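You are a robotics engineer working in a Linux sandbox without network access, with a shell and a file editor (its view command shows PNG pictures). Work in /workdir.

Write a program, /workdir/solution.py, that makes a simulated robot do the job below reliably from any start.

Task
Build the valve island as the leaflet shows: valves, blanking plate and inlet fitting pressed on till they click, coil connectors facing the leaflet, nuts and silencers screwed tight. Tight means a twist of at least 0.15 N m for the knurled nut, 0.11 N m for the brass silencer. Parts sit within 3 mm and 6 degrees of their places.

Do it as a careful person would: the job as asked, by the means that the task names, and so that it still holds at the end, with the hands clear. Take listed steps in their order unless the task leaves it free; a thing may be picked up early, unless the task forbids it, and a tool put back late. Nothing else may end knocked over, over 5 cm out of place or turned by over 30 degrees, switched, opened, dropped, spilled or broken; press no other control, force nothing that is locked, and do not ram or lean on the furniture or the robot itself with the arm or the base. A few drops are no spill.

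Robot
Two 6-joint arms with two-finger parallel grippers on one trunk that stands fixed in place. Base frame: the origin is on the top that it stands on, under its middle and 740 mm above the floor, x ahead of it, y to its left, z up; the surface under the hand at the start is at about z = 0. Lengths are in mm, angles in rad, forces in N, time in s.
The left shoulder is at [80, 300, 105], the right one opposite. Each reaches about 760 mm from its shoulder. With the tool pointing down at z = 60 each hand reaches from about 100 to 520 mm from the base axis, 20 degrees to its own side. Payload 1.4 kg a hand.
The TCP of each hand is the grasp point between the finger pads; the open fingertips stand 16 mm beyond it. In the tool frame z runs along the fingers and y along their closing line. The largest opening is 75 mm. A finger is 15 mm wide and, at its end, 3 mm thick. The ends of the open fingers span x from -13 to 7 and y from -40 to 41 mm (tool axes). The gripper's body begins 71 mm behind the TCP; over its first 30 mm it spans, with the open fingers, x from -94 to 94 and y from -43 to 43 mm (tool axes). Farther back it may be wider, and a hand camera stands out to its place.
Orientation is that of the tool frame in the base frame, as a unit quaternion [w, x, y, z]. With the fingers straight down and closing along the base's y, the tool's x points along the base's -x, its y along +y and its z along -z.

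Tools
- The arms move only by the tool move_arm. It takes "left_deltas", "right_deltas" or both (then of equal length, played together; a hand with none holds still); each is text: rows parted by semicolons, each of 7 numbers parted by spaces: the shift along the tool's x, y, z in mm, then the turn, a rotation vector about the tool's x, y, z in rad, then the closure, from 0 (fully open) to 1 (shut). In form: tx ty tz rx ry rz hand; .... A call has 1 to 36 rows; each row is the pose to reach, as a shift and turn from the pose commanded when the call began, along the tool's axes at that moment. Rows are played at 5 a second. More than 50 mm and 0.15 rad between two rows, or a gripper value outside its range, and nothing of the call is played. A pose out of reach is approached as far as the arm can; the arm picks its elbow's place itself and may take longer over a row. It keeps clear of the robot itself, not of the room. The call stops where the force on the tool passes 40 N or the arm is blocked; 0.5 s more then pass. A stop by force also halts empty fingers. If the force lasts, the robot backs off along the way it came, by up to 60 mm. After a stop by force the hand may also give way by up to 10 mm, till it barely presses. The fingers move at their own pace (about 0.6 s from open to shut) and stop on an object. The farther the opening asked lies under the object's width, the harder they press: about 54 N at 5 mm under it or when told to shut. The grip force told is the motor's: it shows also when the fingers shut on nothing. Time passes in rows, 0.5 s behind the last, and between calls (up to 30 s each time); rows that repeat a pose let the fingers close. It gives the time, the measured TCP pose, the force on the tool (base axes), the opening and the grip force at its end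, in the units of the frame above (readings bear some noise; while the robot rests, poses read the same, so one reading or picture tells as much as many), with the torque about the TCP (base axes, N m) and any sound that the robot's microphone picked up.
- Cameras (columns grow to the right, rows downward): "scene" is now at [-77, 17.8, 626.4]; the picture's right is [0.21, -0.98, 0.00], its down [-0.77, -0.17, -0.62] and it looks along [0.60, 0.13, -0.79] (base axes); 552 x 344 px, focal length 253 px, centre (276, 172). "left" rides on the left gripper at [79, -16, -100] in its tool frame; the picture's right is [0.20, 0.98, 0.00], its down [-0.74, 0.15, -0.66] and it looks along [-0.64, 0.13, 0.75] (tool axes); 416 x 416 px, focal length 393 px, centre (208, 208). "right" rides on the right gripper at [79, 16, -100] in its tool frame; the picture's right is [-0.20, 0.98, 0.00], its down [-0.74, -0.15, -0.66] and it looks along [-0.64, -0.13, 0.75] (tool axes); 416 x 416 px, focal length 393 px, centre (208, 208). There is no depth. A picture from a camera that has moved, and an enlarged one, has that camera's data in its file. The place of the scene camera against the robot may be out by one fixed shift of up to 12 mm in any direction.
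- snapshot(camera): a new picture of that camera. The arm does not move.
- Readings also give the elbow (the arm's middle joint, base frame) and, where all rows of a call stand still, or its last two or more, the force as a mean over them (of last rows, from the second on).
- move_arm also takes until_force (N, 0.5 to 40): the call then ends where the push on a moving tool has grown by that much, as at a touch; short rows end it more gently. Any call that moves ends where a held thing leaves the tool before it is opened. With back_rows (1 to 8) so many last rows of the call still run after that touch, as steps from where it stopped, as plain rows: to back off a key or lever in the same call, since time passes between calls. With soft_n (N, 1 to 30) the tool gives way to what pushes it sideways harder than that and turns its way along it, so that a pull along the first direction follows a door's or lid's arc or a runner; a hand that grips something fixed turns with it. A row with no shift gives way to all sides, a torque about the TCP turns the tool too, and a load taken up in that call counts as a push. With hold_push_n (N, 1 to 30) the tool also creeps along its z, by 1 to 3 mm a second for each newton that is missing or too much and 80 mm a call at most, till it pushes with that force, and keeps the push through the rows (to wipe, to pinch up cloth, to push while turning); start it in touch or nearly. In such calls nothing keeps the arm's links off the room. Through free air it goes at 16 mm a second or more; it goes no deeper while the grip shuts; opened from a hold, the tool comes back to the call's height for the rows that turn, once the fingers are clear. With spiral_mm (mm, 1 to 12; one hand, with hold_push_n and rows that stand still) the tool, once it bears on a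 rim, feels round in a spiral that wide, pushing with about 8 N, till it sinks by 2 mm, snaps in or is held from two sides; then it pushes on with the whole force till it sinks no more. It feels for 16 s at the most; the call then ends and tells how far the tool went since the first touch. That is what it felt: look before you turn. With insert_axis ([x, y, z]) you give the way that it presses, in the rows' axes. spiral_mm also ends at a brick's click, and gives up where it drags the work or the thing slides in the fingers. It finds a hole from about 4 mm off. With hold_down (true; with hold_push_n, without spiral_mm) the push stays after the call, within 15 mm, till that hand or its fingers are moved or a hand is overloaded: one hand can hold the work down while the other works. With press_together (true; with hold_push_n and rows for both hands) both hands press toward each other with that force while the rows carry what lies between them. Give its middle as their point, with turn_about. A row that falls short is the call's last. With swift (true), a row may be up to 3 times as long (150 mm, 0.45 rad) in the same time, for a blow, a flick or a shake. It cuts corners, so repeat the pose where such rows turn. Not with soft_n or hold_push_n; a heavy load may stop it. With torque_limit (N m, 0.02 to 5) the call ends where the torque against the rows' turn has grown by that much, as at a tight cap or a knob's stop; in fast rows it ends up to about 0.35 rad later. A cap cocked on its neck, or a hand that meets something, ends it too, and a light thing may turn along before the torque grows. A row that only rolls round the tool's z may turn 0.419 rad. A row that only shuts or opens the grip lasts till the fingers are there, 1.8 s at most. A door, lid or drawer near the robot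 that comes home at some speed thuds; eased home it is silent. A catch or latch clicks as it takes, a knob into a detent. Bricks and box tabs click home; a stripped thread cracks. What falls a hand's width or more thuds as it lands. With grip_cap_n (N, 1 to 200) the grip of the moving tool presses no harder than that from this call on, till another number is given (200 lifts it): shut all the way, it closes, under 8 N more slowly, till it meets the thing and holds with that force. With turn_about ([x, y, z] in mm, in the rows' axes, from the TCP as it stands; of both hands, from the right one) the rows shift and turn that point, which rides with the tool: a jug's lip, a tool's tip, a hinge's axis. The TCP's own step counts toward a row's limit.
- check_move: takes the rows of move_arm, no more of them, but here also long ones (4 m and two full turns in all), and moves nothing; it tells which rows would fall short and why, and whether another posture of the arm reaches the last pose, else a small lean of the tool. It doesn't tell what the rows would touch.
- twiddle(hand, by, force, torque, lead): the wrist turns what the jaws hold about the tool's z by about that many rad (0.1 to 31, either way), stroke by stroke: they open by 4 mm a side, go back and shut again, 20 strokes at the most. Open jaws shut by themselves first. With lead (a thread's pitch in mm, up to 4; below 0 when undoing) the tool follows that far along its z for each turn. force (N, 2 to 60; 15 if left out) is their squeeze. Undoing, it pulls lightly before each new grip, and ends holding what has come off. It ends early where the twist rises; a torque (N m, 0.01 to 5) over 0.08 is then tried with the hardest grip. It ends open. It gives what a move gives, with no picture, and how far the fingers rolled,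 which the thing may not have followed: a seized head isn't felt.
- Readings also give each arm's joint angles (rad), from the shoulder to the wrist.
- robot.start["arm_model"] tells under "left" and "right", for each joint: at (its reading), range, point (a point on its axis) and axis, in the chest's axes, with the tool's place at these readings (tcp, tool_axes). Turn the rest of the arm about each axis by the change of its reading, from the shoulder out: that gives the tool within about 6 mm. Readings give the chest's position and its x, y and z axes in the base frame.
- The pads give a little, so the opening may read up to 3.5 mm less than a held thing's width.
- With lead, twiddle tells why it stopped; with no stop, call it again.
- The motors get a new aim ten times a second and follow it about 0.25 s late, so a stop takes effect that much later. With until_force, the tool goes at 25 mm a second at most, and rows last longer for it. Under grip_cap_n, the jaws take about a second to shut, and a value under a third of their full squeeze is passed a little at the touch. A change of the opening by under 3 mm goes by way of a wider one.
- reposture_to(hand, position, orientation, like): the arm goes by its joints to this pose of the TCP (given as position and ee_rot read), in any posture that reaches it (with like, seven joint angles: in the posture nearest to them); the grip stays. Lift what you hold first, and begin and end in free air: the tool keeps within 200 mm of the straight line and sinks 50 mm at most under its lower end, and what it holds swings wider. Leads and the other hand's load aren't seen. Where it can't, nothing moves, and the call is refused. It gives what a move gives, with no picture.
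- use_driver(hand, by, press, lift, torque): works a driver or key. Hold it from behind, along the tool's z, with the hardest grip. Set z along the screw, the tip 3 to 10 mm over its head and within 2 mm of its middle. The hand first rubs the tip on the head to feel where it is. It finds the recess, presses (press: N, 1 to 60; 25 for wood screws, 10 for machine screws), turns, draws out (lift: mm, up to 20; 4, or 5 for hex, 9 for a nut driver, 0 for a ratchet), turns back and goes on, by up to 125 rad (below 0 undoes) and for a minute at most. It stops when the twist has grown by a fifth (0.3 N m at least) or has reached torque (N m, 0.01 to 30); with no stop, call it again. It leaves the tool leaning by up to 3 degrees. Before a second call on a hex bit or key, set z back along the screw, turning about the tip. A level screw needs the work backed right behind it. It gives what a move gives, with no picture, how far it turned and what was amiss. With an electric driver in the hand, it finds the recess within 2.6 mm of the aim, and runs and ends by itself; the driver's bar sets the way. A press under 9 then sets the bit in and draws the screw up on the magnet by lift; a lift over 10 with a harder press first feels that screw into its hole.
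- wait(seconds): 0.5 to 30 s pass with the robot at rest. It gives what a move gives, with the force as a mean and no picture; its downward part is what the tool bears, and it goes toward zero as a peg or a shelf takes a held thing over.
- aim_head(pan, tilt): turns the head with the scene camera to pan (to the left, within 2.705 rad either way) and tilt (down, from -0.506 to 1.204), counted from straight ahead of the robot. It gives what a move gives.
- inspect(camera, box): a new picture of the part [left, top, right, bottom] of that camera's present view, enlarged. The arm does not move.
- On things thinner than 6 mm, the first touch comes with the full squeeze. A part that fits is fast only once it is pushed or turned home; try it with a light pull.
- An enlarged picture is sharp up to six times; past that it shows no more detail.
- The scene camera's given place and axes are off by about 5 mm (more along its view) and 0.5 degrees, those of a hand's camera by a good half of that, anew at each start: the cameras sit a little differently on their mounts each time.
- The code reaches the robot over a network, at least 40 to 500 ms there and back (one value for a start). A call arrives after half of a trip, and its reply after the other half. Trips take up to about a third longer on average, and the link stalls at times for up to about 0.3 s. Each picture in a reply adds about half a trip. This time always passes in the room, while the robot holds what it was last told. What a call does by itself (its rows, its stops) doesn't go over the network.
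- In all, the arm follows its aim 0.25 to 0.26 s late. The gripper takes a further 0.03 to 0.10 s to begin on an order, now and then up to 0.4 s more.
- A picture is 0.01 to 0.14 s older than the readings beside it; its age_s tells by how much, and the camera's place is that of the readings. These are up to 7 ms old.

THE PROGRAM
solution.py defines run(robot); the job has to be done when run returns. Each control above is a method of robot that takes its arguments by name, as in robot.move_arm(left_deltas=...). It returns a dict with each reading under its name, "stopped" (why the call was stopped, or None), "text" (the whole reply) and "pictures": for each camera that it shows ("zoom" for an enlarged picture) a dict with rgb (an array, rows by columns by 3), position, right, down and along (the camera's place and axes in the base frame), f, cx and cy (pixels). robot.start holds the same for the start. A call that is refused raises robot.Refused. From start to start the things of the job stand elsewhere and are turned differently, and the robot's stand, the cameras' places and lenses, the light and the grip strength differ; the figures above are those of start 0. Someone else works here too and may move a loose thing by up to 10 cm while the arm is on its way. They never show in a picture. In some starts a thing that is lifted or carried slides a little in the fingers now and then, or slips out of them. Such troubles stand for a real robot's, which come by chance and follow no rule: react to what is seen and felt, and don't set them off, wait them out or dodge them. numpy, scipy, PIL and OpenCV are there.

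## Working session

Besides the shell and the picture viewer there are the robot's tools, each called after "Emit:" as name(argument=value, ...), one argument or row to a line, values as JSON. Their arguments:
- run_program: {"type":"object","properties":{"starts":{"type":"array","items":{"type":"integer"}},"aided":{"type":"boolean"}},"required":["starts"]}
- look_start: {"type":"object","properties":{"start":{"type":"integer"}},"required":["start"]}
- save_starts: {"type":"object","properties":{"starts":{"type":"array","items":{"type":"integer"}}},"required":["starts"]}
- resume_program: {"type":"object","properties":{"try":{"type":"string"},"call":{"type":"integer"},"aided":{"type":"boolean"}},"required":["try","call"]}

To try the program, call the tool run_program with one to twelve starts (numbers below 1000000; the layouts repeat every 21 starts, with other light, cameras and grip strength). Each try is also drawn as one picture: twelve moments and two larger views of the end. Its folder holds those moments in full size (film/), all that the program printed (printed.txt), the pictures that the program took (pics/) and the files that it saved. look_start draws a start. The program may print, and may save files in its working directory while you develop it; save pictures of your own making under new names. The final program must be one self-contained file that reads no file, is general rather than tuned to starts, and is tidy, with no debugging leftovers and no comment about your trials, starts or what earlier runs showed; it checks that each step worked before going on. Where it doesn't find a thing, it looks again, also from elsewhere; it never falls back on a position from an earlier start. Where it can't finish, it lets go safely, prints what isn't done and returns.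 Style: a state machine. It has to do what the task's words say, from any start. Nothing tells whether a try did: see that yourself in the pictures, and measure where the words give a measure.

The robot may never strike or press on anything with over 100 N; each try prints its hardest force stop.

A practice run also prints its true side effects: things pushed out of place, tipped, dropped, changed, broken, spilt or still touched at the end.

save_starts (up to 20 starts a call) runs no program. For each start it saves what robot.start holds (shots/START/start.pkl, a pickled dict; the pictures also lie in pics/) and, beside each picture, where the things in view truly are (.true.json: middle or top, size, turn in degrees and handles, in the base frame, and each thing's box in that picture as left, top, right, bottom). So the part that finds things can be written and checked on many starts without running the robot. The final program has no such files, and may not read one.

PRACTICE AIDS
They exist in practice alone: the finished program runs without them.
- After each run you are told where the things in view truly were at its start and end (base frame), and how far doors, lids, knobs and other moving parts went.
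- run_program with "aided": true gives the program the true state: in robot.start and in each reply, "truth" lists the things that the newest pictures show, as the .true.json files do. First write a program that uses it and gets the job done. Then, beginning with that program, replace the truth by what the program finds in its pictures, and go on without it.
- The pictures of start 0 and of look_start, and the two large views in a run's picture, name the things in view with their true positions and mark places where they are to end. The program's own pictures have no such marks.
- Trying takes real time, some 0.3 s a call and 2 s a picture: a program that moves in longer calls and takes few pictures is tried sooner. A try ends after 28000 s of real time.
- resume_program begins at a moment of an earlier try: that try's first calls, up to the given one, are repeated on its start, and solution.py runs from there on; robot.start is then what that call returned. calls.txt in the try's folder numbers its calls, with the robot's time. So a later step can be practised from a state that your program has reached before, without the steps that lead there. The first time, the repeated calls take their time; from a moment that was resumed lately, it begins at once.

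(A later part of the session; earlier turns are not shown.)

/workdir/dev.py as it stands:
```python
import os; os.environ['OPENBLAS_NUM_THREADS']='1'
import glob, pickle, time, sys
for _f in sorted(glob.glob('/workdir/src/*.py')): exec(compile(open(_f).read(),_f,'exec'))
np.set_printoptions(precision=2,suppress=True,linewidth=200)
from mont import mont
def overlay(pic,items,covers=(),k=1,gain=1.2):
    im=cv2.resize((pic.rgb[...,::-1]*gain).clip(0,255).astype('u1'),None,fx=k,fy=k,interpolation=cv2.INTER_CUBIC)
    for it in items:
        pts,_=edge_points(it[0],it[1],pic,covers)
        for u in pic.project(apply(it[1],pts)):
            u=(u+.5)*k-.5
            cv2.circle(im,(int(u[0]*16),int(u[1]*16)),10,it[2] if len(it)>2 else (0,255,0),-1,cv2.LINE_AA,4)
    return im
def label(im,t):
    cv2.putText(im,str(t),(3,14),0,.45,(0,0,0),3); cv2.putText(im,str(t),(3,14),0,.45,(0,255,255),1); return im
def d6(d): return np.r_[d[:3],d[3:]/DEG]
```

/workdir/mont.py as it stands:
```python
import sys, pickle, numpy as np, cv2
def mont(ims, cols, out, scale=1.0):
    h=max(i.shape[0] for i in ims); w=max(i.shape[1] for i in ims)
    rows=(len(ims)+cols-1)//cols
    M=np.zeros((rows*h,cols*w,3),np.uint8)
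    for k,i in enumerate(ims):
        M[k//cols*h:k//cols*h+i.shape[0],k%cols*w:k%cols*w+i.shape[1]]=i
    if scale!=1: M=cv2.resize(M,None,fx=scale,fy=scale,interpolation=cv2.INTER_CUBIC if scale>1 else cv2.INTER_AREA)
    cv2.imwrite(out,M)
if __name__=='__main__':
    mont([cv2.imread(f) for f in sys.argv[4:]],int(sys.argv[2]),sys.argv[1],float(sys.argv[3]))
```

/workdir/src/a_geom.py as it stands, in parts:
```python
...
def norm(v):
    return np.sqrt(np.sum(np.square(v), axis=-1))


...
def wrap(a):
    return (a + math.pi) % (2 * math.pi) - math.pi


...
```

Emit:
run_program(
  starts=[0,1,2,3,4,5,6,7,8,9],
  aided=true,
)

```text
start 0: the program ran to its end; ended at 20 s after 33 calls; force stops 0; side effects: none; picture: runs/025_start0/film.png
truly, at the start (base frame, mm): solenoid coil middle [423.0, -174.0, 14.0], turned -135.0 degrees; solenoid coil middle [172.0, -4.0, 14.0], turned 114.0 degrees; solenoid coil middle [249.0, 15.0, 14.0], turned -122.0 degrees; solenoid coil middle [272.0, 268.0, 14.0], turned -67.0 degrees; blue valve middle [457.0, 496.0, 33.0], turned 158.0 degrees; knurled nut middle [232.0, 322.0, 8.0], turned 46.0 degrees; red valve middle [610.0, 320.0, 33.0], turned -50.0 degrees; knurled nut middle [309.0, 208.0, 8.0], turned 35.0 degrees; green valve middle [540.0, 251.0, 33.0], turned -62.0 degrees; knurled nut middle [515.0, 138.0, 8.0], turned -131.0 degrees; yellow valve middle [763.0, 345.0, 33.0], turned -39.0 degrees; knurled nut middle [474.0, -92.0, 8.0], turned 6.0 degrees; brass silencer middle [598.0, 156.0, 22.0], turned -117.0 degrees; brass silencer middle [231.0, 128.0, 22.0], turned 132.0 degrees; blue inlet fitting middle [419.0, 104.0, 20.0], turned 62.0 degrees; blanking plate middle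 [710.0, 627.0, 8.0], turned -162.0 degrees
truly, at the end (base frame, mm): solenoid coil middle [423.0, -174.0, 14.0], turned -135.0 degrees; red valve middle [610.0, 320.0, 33.0], turned -50.0 degrees; green valve middle [540.0, 251.0, 33.0], turned -62.0 degrees; yellow valve middle [763.0, 345.0, 33.0], turned -39.0 degrees; knurled nut middle [474.0, -92.0, 8.0], turned 6.0 degrees

start 1: the program ran to its end; ended at 16 s after 35 calls; force stops 0; side effects: none; picture: runs/025_start1/film.png
truly, at the start (base frame, mm): solenoid coil middle [289.0, 282.0, 14.0], turned 140.0 degrees; solenoid coil middle [245.0, 185.0, 14.0], turned 115.0 degrees; solenoid coil middle [176.0, 118.0, 14.0], turned 34.0 degrees; solenoid coil middle [263.0, -56.0, 14.0], turned 88.0 degrees; blue valve middle [681.0, 254.0, 33.0], turned -92.0 degrees; knurled nut middle [175.0, -89.0, 8.0], turned 68.0 degrees; knurled nut middle [366.0, 266.0, 8.0], turned 86.0 degrees; green valve middle [524.0, 361.0, 33.0], turned 147.0 degrees; knurled nut middle [245.0, -172.0, 8.0], turned 66.0 degrees; yellow valve middle [617.0, 196.0, 33.0], turned 46.0 degrees; brass silencer middle [429.0, 352.0, 22.0], turned 9.0 degrees; brass silencer middle [522.0, 197.0, 22.0], turned 56.0 degrees; blue inlet fitting middle [332.0, -81.0, 20.0], turned -78.0 degrees; blanking plate middle [563.0, 289.0, 8.0], turned 140.0 degrees; leaflet middle [579.0, -77.0, 133.0], turned -132.0 degrees
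truly, at the end (base frame, mm): solenoid coil middle [289.0, 282.0, 14.0], turned 140.0 degrees; solenoid coil middle [245.0, 185.0, 14.0], turned 115.0 degrees; solenoid coil middle [176.0, 118.0, 14.0], turned 34.0 degrees; solenoid coil middle [263.0, -56.0, 14.0], turned 88.0 degrees; blue valve middle [681.0, 254.0, 33.0], turned -92.0 degrees; knurled nut middle [175.0, -89.0, 8.0], turned 68.0 degrees; knurled nut middle [366.0, 266.0, 8.0], turned 86.0 degrees; green valve middle [524.0, 361.0, 33.0], turned 147.0 degrees; knurled nut middle [245.0, -172.0, 8.0], turned 66.0 degrees; yellow valve middle [617.0, 196.0, 33.0], turned 46.0 degrees; knurled nut middle [309.0, 40.0, 8.0], turned -14.0 degrees; brass silencer middle [429.0, 352.0, 22.0], turned 9.0 degrees; brass silencer middle [522.0, 197.0, 22.0], turned 56.0 degrees; blue inlet fitting middle [332.0, -81.0, 20.0], turned -78.0 degrees; blanking plate middle [563.0, 289.0, 8.0], turned 140.0 degrees; leaflet middle [579.0, -77.0, 133.0], turned -132.0 degrees

start 2: the program ran to its end; ended at 35 s after 37 calls; force stops 0; side effects: none; picture: runs/025_start2/film.png
truly, at the start (base frame, mm): solenoid coil middle [497.0, -218.0, 14.0], turned 74.0 degrees; solenoid coil middle [454.0, -338.0, 14.0], turned -53.0 degrees; solenoid coil middle [580.0, -369.0, 14.0], turned 90.0 degrees; solenoid coil middle [551.0, -157.0, 14.0], turned -170.0 degrees; blue valve middle [326.0, 214.0, 33.0], turned -71.0 degrees; red valve middle [199.0, -127.0, 33.0], turned 70.0 degrees; knurled nut middle [274.0, -280.0, 8.0], turned 128.0 degrees; green valve middle [249.0, 123.0, 33.0], turned 152.0 degrees; yellow valve middle [175.0, 8.0, 33.0], turned 123.0 degrees; knurled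 nut middle [556.0, -502.0, 8.0], turned 42.0 degrees; brass silencer middle [208.0, -209.0, 22.0], turned -41.0 degrees; brass silencer middle [391.0, -81.0, 22.0], turned -156.0 degrees; blue inlet fitting middle [496.0, -71.0, 20.0], turned 44.0 degrees; blanking plate middle [179.0, 193.0, 8.0], turned 130.0 degrees; leaflet middle [601.0, 73.0, 133.0], turned -42.0 degrees
truly, at the end (base frame, mm): solenoid coil middle [497.0, -218.0, 14.0], turned 74.0 degrees; solenoid coil middle [454.0, -338.0, 14.0], turned -53.0 degrees; solenoid coil middle [580.0, -369.0, 14.0], turned 90.0 degrees; solenoid coil middle [551.0, -157.0, 14.0], turned -170.0 degrees; blue valve middle [326.0, 214.0, 33.0], turned -71.0 degrees; knurled nut middle [331.0, -62.0, 8.0], turned -52.0 degrees; red valve middle [199.0, -127.0, 33.0], turned 70.0 degrees; knurled nut middle [274.0, -280.0, 8.0], turned 128.0 degrees; brass silencer middle [208.0, -209.0, 22.0], turned -41.0 degrees; brass silencer middle [391.0, -81.0, 22.0], turned -156.0 degrees; blue inlet fitting middle [496.0, -71.0, 20.0], turned 44.0 degrees; leaflet middle [601.0, 73.0, 133.0], turned -42.0 degrees

start 3: the program ran to its end; ended at 18 s after 37 calls; force stops 0; side effects: none; picture: runs/025_start3/film.png
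truly, at the start (base frame, mm): solenoid coil middle [288.0, -203.0, 14.0], turned -138.0 degrees; solenoid coil middle [376.0, -417.0, 14.0], turned -169.0 degrees; solenoid coil middle [639.0, -331.0, 14.0], turned -78.0 degrees; blue valve middle [438.0, -123.0, 33.0], turned 55.0 degrees; red valve middle [305.0, 4.0, 33.0], turned 126.0 degrees; knurled nut middle [617.0, -195.0, 8.0], turned 168.0 degrees; green valve middle [256.0, 99.0, 33.0], turned 81.0 degrees; knurled nut middle [366.0, -306.0, 8.0], turned -54.0 degrees; yellow valve middle [263.0, -302.0, 33.0], turned 44.0 degrees; knurled nut middle [399.0, -346.0, 8.0], turned 133.0 degrees; brass silencer middle [619.0, -234.0, 22.0], turned -147.0 degrees; brass silencer middle [582.0, -278.0, 22.0], turned -29.0 degrees; blue inlet fitting middle [498.0, -161.0, 20.0], turned -157.0 degrees; blanking plate middle [153.0, -23.0, 8.0], turned 179.0 degrees; leaflet middle [666.0, 6.0, 133.0], turned -50.0 degrees
truly, at the end (base frame, mm): solenoid coil middle [288.0, -203.0, 14.0], turned -138.0 degrees; solenoid coil middle [376.0, -417.0, 14.0], turned -169.0 degrees; solenoid coil middle [639.0, -331.0, 14.0], turned -78.0 degrees; solenoid coil middle [551.0, -442.0, 14.0], turned 14.0 degrees; blue valve middle [438.0, -123.0, 33.0], turned 55.0 degrees; knurled nut middle [759.0, -385.0, 8.0], turned 104.0 degrees; red valve middle [305.0, 4.0, 33.0], turned 126.0 degrees; knurled nut middle [617.0, -195.0, 8.0], turned 168.0 degrees; knurled nut middle [366.0, -306.0, 8.0], turned -54.0 degrees; yellow valve middle [263.0, -302.0, 33.0], turned 44.0 degrees; knurled nut middle [399.0, -346.0, 8.0], turned 133.0 degrees; brass silencer middle [619.0, -234.0, 22.0], turned -147.0 degrees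; brass silencer middle [582.0, -278.0, 22.0], turned -29.0 degrees; blue inlet fitting middle [498.0, -161.0, 20.0], turned -157.0 degrees

start 4: the program ran to its end; ended at 23 s after 35 calls; force stops 0; side effects: none; picture: runs/025_start4/film.png
truly, at the start (base frame, mm): solenoid coil middle [529.0, -198.0, 14.0], turned 4.0 degrees; solenoid coil middle [598.0, -396.0, 14.0], turned -82.0 degrees; solenoid coil middle [668.0, -344.0, 14.0], turned 86.0 degrees; solenoid coil middle [492.0, -386.0, 14.0], turned -127.0 degrees; blue valve middle [389.0, -86.0, 33.0], turned 30.0 degrees; knurled nut middle [592.0, -182.0, 8.0], turned -18.0 degrees; red valve middle [114.0, 66.0, 33.0], turned -110.0 degrees; knurled nut middle [675.0, -197.0, 8.0], turned 112.0 degrees; green valve middle [254.0, 38.0, 33.0], turned -88.0 degrees; yellow valve middle [185.0, -246.0, 33.0], turned 168.0 degrees; knurled nut middle [463.0, -156.0, 8.0], turned 38.0 degrees; brass silencer middle [501.0, -129.0, 22.0], turned 9.0 degrees; brass silencer middle [436.0, -322.0, 22.0], turned 83.0 degrees; blue inlet fitting middle [418.0, 40.0, 20.0], turned 163.0 degrees; blanking plate middle [168.0, -18.0, 8.0], turned 175.0 degrees; leaflet middle [581.0, 64.0, 133.0], turned -47.0 degrees
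truly, at the end (base frame, mm): solenoid coil middle [529.0, -198.0, 14.0], turned 4.0 degrees; solenoid coil middle [598.0, -396.0, 14.0], turned -82.0 degrees; solenoid coil middle [668.0, -344.0, 14.0], turned 86.0 degrees; solenoid coil middle [492.0, -386.0, 14.0], turned -127.0 degrees; blue valve middle [389.0, -86.0, 33.0], turned 30.0 degrees; knurled nut middle [592.0, -182.0, 8.0], turned -18.0 degrees; green valve middle [254.0, 38.0, 33.0], turned -88.0 degrees; yellow valve middle [185.0, -246.0, 33.0], turned 168.0 degrees; knurled nut middle [463.0, -156.0, 8.0], turned 38.0 degrees; brass silencer middle [501.0, -129.0, 22.0], turned 9.0 degrees; brass silencer middle [436.0, -322.0, 22.0], turned 83.0 degrees; blue inlet fitting middle [418.0, 40.0, 20.0], turned 163.0 degrees; blanking plate middle [168.0, -18.0, 8.0], turned 175.0 degrees; leaflet middle [581.0, 64.0, 133.0], turned -47.0 degrees

start 5: the program ran to its end; ended at 23 s after 37 calls; force stops 0; side effects: none; picture: runs/025_start5/film.png
truly, at the start (base frame, mm): solenoid coil middle [726.0, -427.0, 14.0], turned 108.0 degrees; solenoid coil middle [784.0, -383.0, 14.0], turned 77.0 degrees; solenoid coil middle [416.0, -126.0, 14.0], turned 58.0 degrees; solenoid coil middle [549.0, -457.0, 14.0], turned 89.0 degrees; blue valve middle [333.0, 43.0, 33.0], turned 20.0 degrees; knurled nut middle [346.0, -46.0, 8.0], turned -172.0 degrees; red valve middle [314.0, -340.0, 33.0], turned 70.0 degrees; knurled nut middle [691.0, -339.0, 8.0], turned 100.0 degrees; green valve middle [394.0, 178.0, 33.0], turned -72.0 degrees; knurled nut middle [584.0, -120.0, 8.0], turned 24.0 degrees; yellow valve middle [226.0, -121.0, 33.0], turned -52.0 degrees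; knurled nut middle [485.0, -196.0, 8.0], turned -99.0 degrees; brass silencer middle [258.0, -258.0, 22.0], turned -91.0 degrees; brass silencer middle [419.0, -390.0, 22.0], turned 53.0 degrees; blue inlet fitting middle [400.0, -313.0, 20.0], turned 174.0 degrees; blanking plate middle [132.0, 114.0, 8.0], turned -15.0 degrees
truly, at the end (base frame, mm): solenoid coil middle [726.0, -427.0, 14.0], turned 108.0 degrees; solenoid coil middle [784.0, -383.0, 14.0], turned 77.0 degrees; solenoid coil middle [416.0, -126.0, 14.0], turned 58.0 degrees; solenoid coil middle [549.0, -457.0, 14.0], turned 89.0 degrees; blue valve middle [333.0, 43.0, 33.0], turned 20.0 degrees; knurled nut middle [346.0, -46.0, 8.0], turned -172.0 degrees; red valve middle [314.0, -340.0, 33.0], turned 70.0 degrees; green valve middle [394.0, 178.0, 33.0], turned -72.0 degrees; knurled nut middle [584.0, -120.0, 8.0], turned 24.0 degrees; yellow valve middle [226.0, -121.0, 33.0], turned -52.0 degrees; knurled nut middle [485.0, -196.0, 8.0], turned -99.0 degrees; brass silencer middle [258.0, -258.0, 22.0], turned -91.0 degrees; brass silencer middle [419.0, -390.0, 22.0], turned 53.0 degrees; blue inlet fitting middle [400.0, -313.0, 20.0], turned 174.0 degrees

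start 6: the program ran to its end; ended at 21 s after 31 calls; force stops 0; side effects: none; picture: runs/025_start6/film.png
truly, at the start (base frame, mm): solenoid coil middle [69.0, -83.0, 14.0], turned 122.0 degrees; solenoid coil middle [142.0, 270.0, 14.0], turned 179.0 degrees; solenoid coil middle [378.0, 174.0, 14.0], turned -83.0 degrees; solenoid coil middle [111.0, 23.0, 14.0], turned -155.0 degrees; blue valve middle [312.0, 624.0, 33.0], turned 37.0 degrees; knurled nut middle [484.0, -42.0, 8.0], turned 42.0 degrees; red valve middle [53.0, 493.0, 33.0], turned -28.0 degrees; green valve middle [217.0, 684.0, 33.0], turned -125.0 degrees; knurled nut middle [415.0, -29.0, 8.0], turned 21.0 degrees; yellow valve middle [319.0, 756.0, 33.0], turned -56.0 degrees; knurled nut middle [199.0, 262.0, 8.0], turned -92.0 degrees; brass silencer middle [441.0, 285.0, 22.0], turned 176.0 degrees; blue inlet fitting middle [196.0, 183.0, 9.0], turned 140.0 degrees; blanking plate middle [416.0, 717.0, 8.0], turned 136.0 degrees; leaflet middle [589.0, 395.0, 133.0], turned -93.0 degrees
truly, at the end (base frame, mm): solenoid coil middle [69.0, -83.0, 14.0], turned 122.0 degrees; solenoid coil middle [142.0, 270.0, 14.0], turned 179.0 degrees; solenoid coil middle [378.0, 174.0, 14.0], turned -83.0 degrees; solenoid coil middle [111.0, 23.0, 14.0], turned -155.0 degrees; knurled nut middle [484.0, -42.0, 8.0], turned 42.0 degrees; red valve middle [53.0, 493.0, 33.0], turned -28.0 degrees; knurled nut middle [415.0, -29.0, 8.0], turned 21.0 degrees; knurled nut middle [199.0, 262.0, 8.0], turned -92.0 degrees; brass silencer middle [447.0, 476.0, 22.0], turned -124.0 degrees; brass silencer middle [441.0, 285.0, 22.0], turned 176.0 degrees; blue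 inlet fitting middle [196.0, 183.0, 9.0], turned 140.0 degrees

start 7: the program ran to its end; ended at 20 s after 35 calls; force stops 0; side effects: none; picture: runs/025_start7/film.png
truly, at the start (base frame, mm): solenoid coil middle [318.0, -108.0, 14.0], turned 29.0 degrees; solenoid coil middle [152.0, -40.0, 14.0], turned -36.0 degrees; solenoid coil middle [238.0, 131.0, 14.0], turned -19.0 degrees; solenoid coil middle [403.0, 42.0, 14.0], turned 168.0 degrees; blue valve middle [496.0, 367.0, 33.0], turned 50.0 degrees; knurled nut middle [246.0, 225.0, 8.0], turned 4.0 degrees; red valve middle [362.0, 277.0, 33.0], turned 86.0 degrees; knurled nut middle [205.0, -163.0, 8.0], turned -70.0 degrees; green valve middle [695.0, 479.0, 33.0], turned -116.0 degrees; knurled nut middle [391.0, -39.0, 8.0], turned -70.0 degrees; yellow valve middle [651.0, 408.0, 33.0], turned 141.0 degrees; knurled nut middle [50.0, 79.0, 8.0], turned -4.0 degrees; brass silencer middle [630.0, 194.0, 22.0], turned 122.0 degrees; brass silencer middle [443.0, 148.0, 22.0], turned 47.0 degrees; blue inlet fitting middle [288.0, 354.0, 20.0], turned 30.0 degrees; blanking plate middle [500.0, 187.0, 8.0], turned -52.0 degrees
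truly, at the end (base frame, mm): solenoid coil middle [318.0, -108.0, 14.0], turned 29.0 degrees; solenoid coil middle [152.0, -40.0, 14.0], turned -36.0 degrees; blue valve middle [496.0, 367.0, 33.0], turned 50.0 degrees; red valve middle [362.0, 277.0, 33.0], turned 86.0 degrees; knurled nut middle [205.0, -163.0, 8.0], turned -70.0 degrees; yellow valve middle [651.0, 408.0, 33.0], turned 141.0 degrees; blanking plate middle [500.0, 187.0, 8.0], turned -52.0 degrees; leaflet middle [591.0, -106.0, 133.0], turned -141.0 degrees

start 8: the program ran to its end; ended at 22 s after 41 calls; force stops 0; side effects: none; picture: runs/025_start8/film.png
truly, at the start (base frame, mm): solenoid coil middle [88.0, 78.0, 14.0], turned -72.0 degrees; solenoid coil middle [209.0, 64.0, 14.0], turned -139.0 degrees; solenoid coil middle [188.0, 233.0, 14.0], turned -135.0 degrees; solenoid coil middle [291.0, -4.0, 14.0], turned -78.0 degrees; blue valve middle [747.0, 341.0, 33.0], turned -89.0 degrees; knurled nut middle [319.0, 210.0, 8.0], turned 126.0 degrees; red valve middle [324.0, 333.0, 33.0], turned 9.0 degrees; knurled nut middle [380.0, -105.0, 8.0], turned -70.0 degrees; green valve middle [518.0, 497.0, 33.0], turned 61.0 degrees; knurled nut middle [231.0, -125.0, 8.0], turned 68.0 degrees; yellow valve middle [816.0, 378.0, 33.0], turned 35.0 degrees; knurled nut middle [417.0, 84.0, 8.0], turned 23.0 degrees; brass silencer middle [561.0, 393.0, 22.0], turned -52.0 degrees; brass silencer middle [496.0, 432.0, 22.0], turned 146.0 degrees; blue inlet fitting middle [619.0, 346.0, 20.0], turned -142.0 degrees; blanking plate middle [629.0, 554.0, 8.0], turned -178.0 degrees
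truly, at the end (base frame, mm): blue valve middle [747.0, 341.0, 33.0], turned -89.0 degrees; green valve middle [518.0, 497.0, 33.0], turned 61.0 degrees; knurled nut middle [231.0, -125.0, 8.0], turned 68.0 degrees; brass silencer middle [561.0, 393.0, 22.0], turned -52.0 degrees; brass silencer middle [496.0, 432.0, 22.0], turned 146.0 degrees; blue inlet fitting middle [619.0, 346.0, 20.0], turned -142.0 degrees

start 9: the program ran to its end; ended at 25 s after 43 calls; force stops 0; side effects: none; picture: runs/025_start9/film.png
truly, at the start (base frame, mm): solenoid coil middle [507.0, -288.0, 14.0], turned 174.0 degrees; solenoid coil middle [291.0, -321.0, 14.0], turned 86.0 degrees; solenoid coil middle [393.0, -375.0, 14.0], turned -85.0 degrees; blue valve middle [45.0, -81.0, 33.0], turned -39.0 degrees; red valve middle [320.0, -119.0, 33.0], turned -136.0 degrees; knurled nut middle [674.0, -212.0, 8.0], turned 144.0 degrees; green valve middle [211.0, -291.0, 33.0], turned -153.0 degrees; knurled nut middle [410.0, -170.0, 8.0], turned 129.0 degrees; yellow valve middle [-46.0, 107.0, 33.0], turned 176.0 degrees; knurled nut middle [567.0, -470.0, 8.0], turned -68.0 degrees; brass silencer middle [386.0, -17.0, 22.0], turned -32.0 degrees; brass silencer middle [149.0, -94.0, 22.0], turned -2.0 degrees; blue inlet fitting middle [272.0, 30.0, 20.0], turned -138.0 degrees; blanking plate middle [290.0, 183.0, 8.0], turned 138.0 degrees; leaflet middle [563.0, 23.0, 133.0], turned -48.0 degrees
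truly, at the end (base frame, mm): solenoid coil middle [507.0, -288.0, 14.0], turned 174.0 degrees; solenoid coil middle [291.0, -321.0, 14.0], turned 86.0 degrees; solenoid coil middle [393.0, -375.0, 14.0], turned -85.0 degrees; solenoid coil middle [465.0, -566.0, 14.0], turned -102.0 degrees; blue valve middle [45.0, -81.0, 33.0], turned -39.0 degrees; knurled nut middle [620.0, -408.0, 8.0], turned 24.0 degrees; red valve middle [320.0, -119.0, 33.0], turned -136.0 degrees; knurled nut middle [674.0, -212.0, 8.0], turned 144.0 degrees; green valve middle [211.0, -291.0, 33.0], turned -153.0 degrees; knurled nut middle [410.0, -170.0, 8.0], turned 129.0 degrees; knurled nut middle [567.0, -470.0, 8.0], turned -68.0 degrees; brass silencer middle [386.0, -17.0, 22.0], turned -32.0 degrees; brass silencer middle [149.0, -94.0, 22.0], turned -2.0 degrees; blue inlet fitting middle [272.0, 30.0, 20.0], turned -138.0 degrees; blanking plate middle [290.0, 183.0, 8.0], turned 138.0 degrees; leaflet middle [563.0, 23.0, 133.0], turned -48.0 degrees
```

Emit:
run_program(
  starts=[10,11,12,13,14,15,16,17,18,19],
  aided=true,
)

```text
start 10: the program ran to its end; ended at 29 s after 35 calls; force stops 0; side effects: none; picture: runs/026_start10/film.png
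truly, at the start (base frame, mm): solenoid coil middle [499.0, -47.0, 14.0], turned -137.0 degrees; solenoid coil middle [319.0, -268.0, 14.0], turned -26.0 degrees; solenoid coil middle [508.0, -176.0, 14.0], turned 148.0 degrees; solenoid coil middle [608.0, -389.0, 14.0], turned 42.0 degrees; blue valve middle [206.0, -141.0, 33.0], turned 144.0 degrees; knurled nut middle [457.0, -333.0, 8.0], turned -139.0 degrees; red valve middle [306.0, 220.0, 33.0], turned -33.0 degrees; green valve middle [291.0, 7.0, 33.0], turned -153.0 degrees; yellow valve middle [116.0, 12.0, 33.0], turned -111.0 degrees; knurled nut middle [569.0, -416.0, 8.0], turned -168.0 degrees; brass silencer middle [358.0, 103.0, 22.0], turned 99.0 degrees; brass silencer middle [597.0, -161.0, 22.0], turned 87.0 degrees; blue inlet fitting middle [249.0, -218.0, 20.0], turned 5.0 degrees; blanking plate middle [86.0, 120.0, 8.0], turned -17.0 degrees; leaflet middle [566.0, 113.0, 133.0], turned -45.0 degrees
truly, at the end (base frame, mm): solenoid coil middle [499.0, -47.0, 14.0], turned -137.0 degrees; solenoid coil middle [319.0, -268.0, 14.0], turned -26.0 degrees; solenoid coil middle [508.0, -176.0, 14.0], turned 148.0 degrees; solenoid coil middle [608.0, -389.0, 14.0], turned 42.0 degrees; blue valve middle [206.0, -141.0, 33.0], turned 144.0 degrees; knurled nut middle [457.0, -333.0, 8.0], turned -139.0 degrees; red valve middle [306.0, 220.0, 33.0], turned -33.0 degrees; green valve middle [291.0, 7.0, 33.0], turned -153.0 degrees; brass silencer middle [358.0, 103.0, 22.0], turned 99.0 degrees; brass silencer middle [597.0, -161.0, 22.0], turned 87.0 degrees; blue inlet fitting middle [249.0, -218.0, 20.0], turned 5.0 degrees; leaflet middle [566.0, 113.0, 133.0], turned -45.0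 degrees

start 11: the program ran to its end; ended at 23 s after 35 calls; force stops 0; side effects: none; picture: runs/026_start11/film.png
truly, at the start (base frame, mm): solenoid coil middle [338.0, 95.0, 14.0], turned 17.0 degrees; solenoid coil middle [155.0, 30.0, 14.0], turned -82.0 degrees; solenoid coil middle [107.0, -98.0, 14.0], turned 6.0 degrees; solenoid coil middle [408.0, -61.0, 14.0], turned 119.0 degrees; blue valve middle [352.0, 374.0, 33.0], turned -96.0 degrees; knurled nut middle [548.0, 292.0, 8.0], turned 18.0 degrees; red valve middle [809.0, 417.0, 33.0], turned -173.0 degrees; knurled nut middle [174.0, 303.0, 8.0], turned 81.0 degrees; green valve middle [687.0, 653.0, 33.0], turned -52.0 degrees; knurled nut middle [84.0, 108.0, 8.0], turned -33.0 degrees; yellow valve middle [683.0, 391.0, 33.0], turned 118.0 degrees; knurled nut middle [159.0, -40.0, 8.0], turned -125.0 degrees; brass silencer middle [573.0, 474.0, 22.0], turned 108.0 degrees; brass silencer middle [420.0, 152.0, 9.0], turned -64.0 degrees; blue inlet fitting middle [252.0, 265.0, 20.0], turned -173.0 degrees; blanking plate middle [522.0, 410.0, 8.0], turned 56.0 degrees
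truly, at the end (base frame, mm): solenoid coil middle [107.0, -98.0, 14.0], turned 6.0 degrees; knurled nut middle [159.0, -40.0, 8.0], turned -125.0 degrees

start 12: the program ran to its end; ended at 12 s after 33 calls; force stops 0; side effects: none; picture: runs/026_start12/film.png
truly, at the start (base frame, mm): solenoid coil middle [189.0, 86.0, 14.0], turned -86.0 degrees; solenoid coil middle [243.0, 239.0, 14.0], turned 96.0 degrees; solenoid coil middle [351.0, 70.0, 14.0], turned -71.0 degrees; solenoid coil middle [365.0, -156.0, 14.0], turned 155.0 degrees; blue valve middle [379.0, 493.0, 33.0], turned 15.0 degrees; knurled nut middle [120.0, -30.0, 8.0], turned -1.0 degrees; red valve middle [332.0, 321.0, 33.0], turned -131.0 degrees; knurled nut middle [479.0, 166.0, 8.0], turned -68.0 degrees; green valve middle [651.0, 332.0, 33.0], turned -19.0 degrees; knurled nut middle [155.0, -70.0, 8.0], turned 25.0 degrees; yellow valve middle [780.0, 536.0, 33.0], turned 60.0 degrees; knurled nut middle [252.0, 28.0, 8.0], turned -178.0 degrees; brass silencer middle [699.0, 397.0, 22.0], turned -70.0 degrees; brass silencer middle [303.0, -30.0, 22.0], turned -172.0 degrees; blue inlet fitting middle [472.0, 387.0, 20.0], turned 91.0 degrees; blanking plate middle [538.0, 460.0, 8.0], turned 92.0 degrees
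truly, at the end (base frame, mm): solenoid coil middle [365.0, -156.0, 14.0], turned 155.0 degrees; blue valve middle [379.0, 493.0, 33.0], turned 15.0 degrees; knurled nut middle [120.0, -30.0, 8.0], turned -1.0 degrees; knurled nut middle [155.0, -70.0, 8.0], turned 25.0 degrees; blanking plate middle [538.0, 460.0, 8.0], turned 92.0 degrees

start 13: the program ran to its end; ended at 24 s after 37 calls; force stops 0; side effects: none; picture: runs/026_start13/film.png
truly, at the start (base frame, mm): solenoid coil middle [498.0, -264.0, 14.0], turned -61.0 degrees; solenoid coil middle [397.0, -351.0, 14.0], turned -119.0 degrees; solenoid coil middle [597.0, -327.0, 14.0], turned -74.0 degrees; solenoid coil middle [689.0, -364.0, 14.0], turned 125.0 degrees; blue valve middle [23.0, 116.0, 33.0], turned 179.0 degrees; knurled nut middle [261.0, 59.0, 8.0], turned -132.0 degrees; red valve middle [237.0, -343.0, 33.0], turned 112.0 degrees; green valve middle [333.0, -115.0, 33.0], turned -124.0 degrees; yellow valve middle [229.0, 135.0, 33.0], turned -105.0 degrees; knurled nut middle [222.0, -252.0, 8.0], turned 104.0 degrees; brass silencer middle [310.0, 98.0, 22.0], turned 18.0 degrees; brass silencer middle [425.0, -66.0, 22.0], turned -41.0 degrees; blue inlet fitting middle [278.0, -226.0, 20.0], turned -179.0 degrees; blanking plate middle [105.0, -13.0, 8.0], turned 116.0 degrees; leaflet middle [562.0, 44.0, 133.0], turned -42.0 degrees
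truly, at the end (base frame, mm): solenoid coil middle [498.0, -264.0, 14.0], turned -61.0 degrees; solenoid coil middle [397.0, -351.0, 14.0], turned -119.0 degrees; solenoid coil middle [597.0, -327.0, 14.0], turned -74.0 degrees; solenoid coil middle [689.0, -364.0, 14.0], turned 125.0 degrees; red valve middle [237.0, -343.0, 33.0], turned 112.0 degrees; knurled nut middle [650.0, -505.0, 8.0], turned 58.0 degrees; green valve middle [333.0, -115.0, 33.0], turned -124.0 degrees; knurled nut middle [344.0, -424.0, 8.0], turned -85.0 degrees; knurled nut middle [222.0, -252.0, 8.0], turned 104.0 degrees; brass silencer middle [425.0, -66.0, 22.0], turned -41.0 degrees; blue inlet fitting middle [278.0, -226.0, 20.0], turned -179.0 degrees; leaflet middle [562.0, 44.0, 133.0], turned -42.0 degrees

start 14: the program ran to its end; ended at 25 s after 37 calls; force stops 0; side effects: none; picture: runs/026_start14/film.png
truly, at the start (base frame, mm): solenoid coil middle [102.0, 121.0, 14.0], turned 149.0 degrees; solenoid coil middle [181.0, 257.0, 14.0], turned 87.0 degrees; solenoid coil middle [259.0, 78.0, 14.0], turned -53.0 degrees; solenoid coil middle [165.0, 32.0, 14.0], turned -101.0 degrees; knurled nut middle [230.0, 362.0, 8.0], turned -171.0 degrees; red valve middle [663.0, 429.0, 33.0], turned 153.0 degrees; knurled nut middle [255.0, -97.0, 8.0], turned 95.0 degrees; green valve middle [686.0, 281.0, 33.0], turned 18.0 degrees; knurled nut middle [296.0, 377.0, 8.0], turned 163.0 degrees; knurled nut middle [307.0, 174.0, 8.0], turned 54.0 degrees; brass silencer middle [335.0, 357.0, 9.0], turned 43.0 degrees; brass silencer middle [331.0, 50.0, 22.0], turned 124.0 degrees; blue inlet fitting middle [425.0, 180.0, 20.0], turned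 30.0 degrees; blanking plate middle [760.0, 584.0, 8.0], turned 17.0 degrees; leaflet middle [543.0, 33.0, 133.0], turned -144.0 degrees
truly, at the end (base frame, mm): solenoid coil middle [102.0, 121.0, 14.0], turned 149.0 degrees; solenoid coil middle [181.0, 257.0, 14.0], turned 87.0 degrees; solenoid coil middle [259.0, 78.0, 14.0], turned -53.0 degrees; solenoid coil middle [165.0, 32.0, 14.0], turned -101.0 degrees; knurled nut middle [230.0, 362.0, 8.0], turned -171.0 degrees; red valve middle [663.0, 429.0, 33.0], turned 153.0 degrees; knurled nut middle [255.0, -97.0, 8.0], turned 95.0 degrees; green valve middle [686.0, 281.0, 33.0], turned 18.0 degrees; knurled nut middle [296.0, 377.0, 8.0], turned 163.0 degrees; knurled nut middle [307.0, 174.0, 8.0], turned 54.0 degrees; brass silencer middle [335.0, 357.0, 9.0], turned 43.0 degrees; brass silencer middle [331.0, 50.0, 22.0], turned 124.0 degrees; blue inlet fitting middle [425.0, 180.0, 20.0], turned 30.0 degrees; leaflet middle [543.0, 33.0, 133.0], turned -144.0 degrees

start 15: the program ran to its end; ended at 18 s after 35 calls; force stops 0; side effects: none; picture: runs/026_start15/film.png
truly, at the start (base frame, mm): solenoid coil middle [316.0, -424.0, 14.0], turned -25.0 degrees; solenoid coil middle [254.0, -360.0, 14.0], turned -44.0 degrees; blue valve middle [277.0, 191.0, 33.0], turned 7.0 degrees; knurled nut middle [562.0, -321.0, 8.0], turned 116.0 degrees; red valve middle [296.0, 80.0, 33.0], turned 131.0 degrees; knurled nut middle [357.0, -358.0, 8.0], turned 137.0 degrees; green valve middle [161.0, -278.0, 33.0], turned -172.0 degrees; knurled nut middle [601.0, -255.0, 8.0], turned 54.0 degrees; yellow valve middle [201.0, 108.0, 33.0], turned -115.0 degrees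; knurled nut middle [494.0, -174.0, 8.0], turned -148.0 degrees; brass silencer middle [366.0, 23.0, 22.0], turned -68.0 degrees; brass silencer middle [252.0, -254.0, 22.0], turned -143.0 degrees; blue inlet fitting middle [338.0, -94.0, 20.0], turned 138.0 degrees; blanking plate middle [129.0, -87.0, 8.0], turned -125.0 degrees; leaflet middle [555.0, 67.0, 133.0], turned -48.0 degrees
truly, at the end (base frame, mm): solenoid coil middle [316.0, -424.0, 14.0], turned -25.0 degrees; solenoid coil middle [586.0, -459.0, 14.0], turned -126.0 degrees; solenoid coil middle [592.0, -597.0, 14.0], turned 88.0 degrees; solenoid coil middle [254.0, -360.0, 14.0], turned -44.0 degrees; knurled nut middle [357.0, -358.0, 8.0], turned 137.0 degrees; green valve middle [161.0, -278.0, 33.0], turned -172.0 degrees; knurled nut middle [601.0, -255.0, 8.0], turned 54.0 degrees; knurled nut middle [494.0, -174.0, 8.0], turned -148.0 degrees; brass silencer middle [366.0, 23.0, 22.0], turned -68.0 degrees; brass silencer middle [252.0, -254.0, 22.0], turned -143.0 degrees; blue inlet fitting middle [338.0, -94.0, 20.0], turned 138.0 degrees; blanking plate middle [129.0, -87.0, 8.0], turned -125.0 degrees; leaflet middle [555.0, 67.0, 133.0], turned -48.0 degrees

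start 16: the program ran to its end; ended at 28 s after 37 calls; force stops 0; side effects: none; picture: runs/026_start16/film.png
truly, at the start (base frame, mm): solenoid coil middle [47.0, -126.0, 14.0], turned -80.0 degrees; solenoid coil middle [43.0, 132.0, 14.0], turned 72.0 degrees; solenoid coil middle [149.0, 335.0, 14.0], turned -105.0 degrees; solenoid coil middle [125.0, 4.0, 14.0], turned 126.0 degrees; blue valve middle [547.0, 316.0, 33.0], turned 160.0 degrees; knurled nut middle [299.0, 104.0, 8.0], turned 37.0 degrees; red valve middle [224.0, 456.0, 33.0], turned 78.0 degrees; knurled nut middle [478.0, 248.0, 8.0], turned 122.0 degrees; green valve middle [461.0, 384.0, 33.0], turned -53.0 degrees; knurled nut middle [401.0, 191.0, 8.0], turned 87.0 degrees; yellow valve middle [324.0, 491.0, 33.0], turned 166.0 degrees; knurled nut middle [-17.0, 331.0, 8.0], turned -85.0 degrees; brass silencer middle [505.0, 508.0, 22.0], turned -131.0 degrees; brass silencer middle [274.0, 190.0, 22.0], turned 4.0 degrees; blue inlet fitting middle [377.0, 270.0, 20.0], turned -19.0 degrees; blanking plate middle [643.0, 531.0, 8.0], turned 125.0 degrees
truly, at the end (base frame, mm): solenoid coil middle [47.0, -126.0, 14.0], turned -80.0 degrees; solenoid coil middle [43.0, 132.0, 14.0], turned 72.0 degrees; solenoid coil middle [125.0, 4.0, 14.0], turned 126.0 degrees; knurled nut middle [299.0, 104.0, 8.0], turned 37.0 degrees; knurled nut middle [401.0, 191.0, 8.0], turned 87.0 degrees; yellow valve middle [324.0, 491.0, 33.0], turned 166.0 degrees; brass silencer middle [274.0, 190.0, 22.0], turned 4.0 degrees; blanking plate middle [643.0, 531.0, 8.0], turned 125.0 degrees; leaflet middle [502.0, 39.0, 133.0], turned -128.0 degrees

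start 17: the program ran to its end; ended at 20 s after 37 calls; force stops 0; side effects: none; picture: runs/026_start17/film.png
truly, at the start (base frame, mm): solenoid coil middle [423.0, -448.0, 14.0], turned -149.0 degrees; solenoid coil middle [602.0, -197.0, 14.0], turned 144.0 degrees; solenoid coil middle [351.0, -288.0, 14.0], turned 83.0 degrees; solenoid coil middle [530.0, -450.0, 14.0], turned 117.0 degrees; blue valve middle [308.0, 5.0, 33.0], turned -147.0 degrees; knurled nut middle [452.0, -106.0, 8.0], turned -129.0 degrees; red valve middle [235.0, 170.0, 33.0], turned 119.0 degrees; knurled nut middle [688.0, -260.0, 8.0], turned 53.0 degrees; green valve middle [302.0, -205.0, 33.0], turned 34.0 degrees; knurled nut middle [279.0, -372.0, 8.0], turned -16.0 degrees; yellow valve middle [126.0, 77.0, 33.0], turned 34.0 degrees; knurled nut middle [450.0, -363.0, 8.0], turned 17.0 degrees; brass silencer middle [80.0, -42.0, 22.0], turned 19.0 degrees; brass silencer middle [569.0, -252.0, 22.0], turned 151.0 degrees; blue inlet fitting middle [261.0, -236.0, 20.0], turned -12.0 degrees; blanking plate middle [11.0, 108.0, 8.0], turned 64.0 degrees
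truly, at the end (base frame, mm): solenoid coil middle [423.0, -448.0, 14.0], turned -149.0 degrees; solenoid coil middle [602.0, -197.0, 14.0], turned 144.0 degrees; solenoid coil middle [351.0, -288.0, 14.0], turned 83.0 degrees; solenoid coil middle [530.0, -450.0, 14.0], turned 117.0 degrees; blue valve middle [308.0, 5.0, 33.0], turned -147.0 degrees; knurled nut middle [452.0, -106.0, 8.0], turned -129.0 degrees; knurled nut middle [688.0, -260.0, 8.0], turned 53.0 degrees; green valve middle [302.0, -205.0, 33.0], turned 34.0 degrees; knurled nut middle [279.0, -372.0, 8.0], turned -16.0 degrees; knurled nut middle [450.0, -363.0, 8.0], turned 17.0 degrees; brass silencer middle [569.0, -252.0, 22.0], turned 151.0 degrees; blue inlet fitting middle [261.0, -236.0, 20.0], turned -12.0 degrees; leaflet middle [500.0, 141.0, 133.0], turned -44.0 degrees

start 18: the program ran to its end; ended at 30 s after 37 calls; force stops 0; side effects: none; picture: runs/026_start18/film.png
truly, at the start (base frame, mm): solenoid coil middle [471.0, -186.0, 14.0], turned 12.0 degrees; solenoid coil middle [580.0, -181.0, 14.0], turned -111.0 degrees; solenoid coil middle [772.0, -301.0, 14.0], turned -112.0 degrees; solenoid coil middle [701.0, -156.0, 14.0], turned 8.0 degrees; blue valve middle [327.0, 110.0, 33.0], turned 172.0 degrees; knurled nut middle [397.0, -75.0, 8.0], turned 43.0 degrees; red valve middle [233.0, -271.0, 33.0], turned 55.0 degrees; knurled nut middle [318.0, -266.0, 8.0], turned -70.0 degrees; green valve middle [185.0, -104.0, 33.0], turned 69.0 degrees; yellow valve middle [211.0, 37.0, 33.0], turned 31.0 degrees; brass silencer middle [467.0, -110.0, 22.0], turned 48.0 degrees; brass silencer middle [574.0, -317.0, 22.0], turned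 -132.0 degrees; blue inlet fitting middle [415.0, 42.0, 20.0], turned -177.0 degrees; blanking plate middle [66.0, 155.0, 8.0], turned -156.0 degrees; leaflet middle [563.0, 89.0, 133.0], turned -46.0 degrees
truly, at the end (base frame, mm): solenoid coil middle [471.0, -186.0, 14.0], turned 12.0 degrees; solenoid coil middle [580.0, -181.0, 14.0], turned -111.0 degrees; solenoid coil middle [772.0, -301.0, 14.0], turned -112.0 degrees; solenoid coil middle [701.0, -156.0, 14.0], turned 8.0 degrees; knurled nut middle [397.0, -75.0, 8.0], turned 43.0 degrees; red valve middle [233.0, -271.0, 33.0], turned 55.0 degrees; knurled nut middle [318.0, -266.0, 8.0], turned -70.0 degrees; green valve middle [185.0, -104.0, 33.0], turned 69.0 degrees; knurled nut middle [329.0, -59.0, 8.0], turned -154.0 degrees; brass silencer middle [467.0, -110.0, 22.0], turned 48.0 degrees; brass silencer middle [574.0, -317.0, 22.0], turned -132.0 degrees; blue inlet fitting middle [415.0, 42.0, 20.0], turned -177.0 degrees; leaflet middle [563.0, 89.0, 133.0], turned -46.0 degrees

start 19: the program ran to its end; ended at 28 s after 43 calls; force stops 0; side effects: none; picture: runs/026_start19/film.png
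truly, at the start (base frame, mm): solenoid coil middle [742.0, -152.0, 14.0], turned -39.0 degrees; solenoid coil middle [526.0, -356.0, 14.0], turned -157.0 degrees; solenoid coil middle [583.0, -108.0, 14.0], turned -111.0 degrees; solenoid coil middle [267.0, -407.0, 14.0], turned -73.0 degrees; blue valve middle [453.0, -66.0, 33.0], turned 71.0 degrees; knurled nut middle [355.0, 102.0, 8.0], turned -32.0 degrees; red valve middle [206.0, 45.0, 33.0], turned -106.0 degrees; knurled nut middle [768.0, -265.0, 8.0], turned -151.0 degrees; green valve middle [134.0, -153.0, 33.0], turned -95.0 degrees; knurled nut middle [575.0, -217.0, 8.0], turned 71.0 degrees; yellow valve middle [78.0, 100.0, 33.0], turned 160.0 degrees; brass silencer middle [522.0, -139.0, 22.0], turned -13.0 degrees; brass silencer middle [426.0, 15.0, 22.0], turned 18.0 degrees; blue inlet fitting middle [280.0, -252.0, 20.0], turned -22.0 degrees; blanking plate middle [150.0, 163.0, 8.0], turned -26.0 degrees; leaflet middle [554.0, 139.0, 133.0], turned -45.0 degrees
truly, at the end (base frame, mm): solenoid coil middle [742.0, -152.0, 14.0], turned -39.0 degrees; solenoid coil middle [526.0, -356.0, 14.0], turned -157.0 degrees; solenoid coil middle [583.0, -108.0, 14.0], turned -111.0 degrees; solenoid coil middle [267.0, -407.0, 14.0], turned -73.0 degrees; blue valve middle [453.0, -66.0, 33.0], turned 71.0 degrees; knurled nut middle [355.0, 102.0, 8.0], turned -32.0 degrees; red valve middle [206.0, 45.0, 33.0], turned -106.0 degrees; knurled nut middle [768.0, -265.0, 8.0], turned -151.0 degrees; green valve middle [134.0, -153.0, 33.0], turned -95.0 degrees; knurled nut middle [575.0, -217.0, 8.0], turned 71.0 degrees; brass silencer middle [522.0, -139.0, 22.0], turned -13.0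 degrees; brass silencer middle [426.0, 15.0, 22.0], turned 18.0 degrees; blue inlet fitting middle [280.0, -252.0, 20.0], turned -22.0 degrees; leaflet middle [554.0, 139.0, 133.0], turned -45.0 degrees
```

```bash
cd /workdir; cat >> dev.py <<'E'
def survey(s): return pickle.load(open('/workdir/runs/0%d_start%d/survey.pkl'%(25+s//10,s),'rb'))
def kind_of(name):
    for k in ('fitting','silencer','nut','coil','plate','blue','red','green','yellow','leaflet'):
        if k in name: return k
E
cat > t11.py <<'E'
from dev import *
for s in range(20):
    D=survey(s); cv2.imwrite('tmp/l%02d.png'%s,D['leaf'].rgb[...,::-1]); cv2.imwrite('tmp/p%02d.png'%s,D['panel'].rgb[...,::-1])
    foot=np.array([60,300*np.sign(D['M'][1,3])])
    ts=[t for t in D['truth'] if 'leaf' not in t['name']]
    out=[]
    for t in ts:
        d=np.array(t['centre'][:2])-foot
        if norm(d)>640: out.append((kind_of(t['name']),round(norm(d)),round(wrap(t['yaw']*DEG+math.pi/2-math.atan2(d[1],d[0]))/DEG)))
    print(s,len(ts),out)
    if s==8:
        for i,(xy,p) in enumerate(D['tiles']): cv2.imwrite('tmp/t%02d.png'%i,p.rgb[...,::-1])
print(D['truth'][0])
E
python3 t11.py; python3 mont.py tmp/a.png 4 0.85 tmp/l0[0-7].png tmp/p0[0-3].png;  python3 mont.py tmp/b.png 3 1 tmp/t0[3-9].png tmp/t1[0-7].png
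```

```text
0 16 [('yellow', 704, 47), ('plate', 728, -99)]
1 16 [('red', 703, 37)]
2 16 []
3 16 [('nut', 704, -159)]
4 16 [('nut', 650, -148)]
5 16 [('coil', 678, -151), ('coil', 729, 174)]
6 15 []
7 16 [('green', 660, -42)]
8 16 [('blue', 688, -2), ('yellow', 760, 119)]
9 16 []
10 16 []
11 16 [('red', 758, -92), ('green', 720, 9)]
12 16 [('yellow', 758, 132), ('silencer', 646, 11)]
13 16 []
14 16 [('plate', 755, 85)]
15 16 []
16 16 []
17 16 []
18 16 [('coil', 712, -22), ('coil', 657, 85)]
19 16 [('coil', 698, 39), ('nut', 709, -64)]
{'name': 'solenoid coil', 'centre': [742.0, -152.0, 14.0], 'size': [24.0, 44.0, 28.0], 'yaw': -39.0, 'tilt': 0, 'foot_top_z': [0.0, 28.0]}
```

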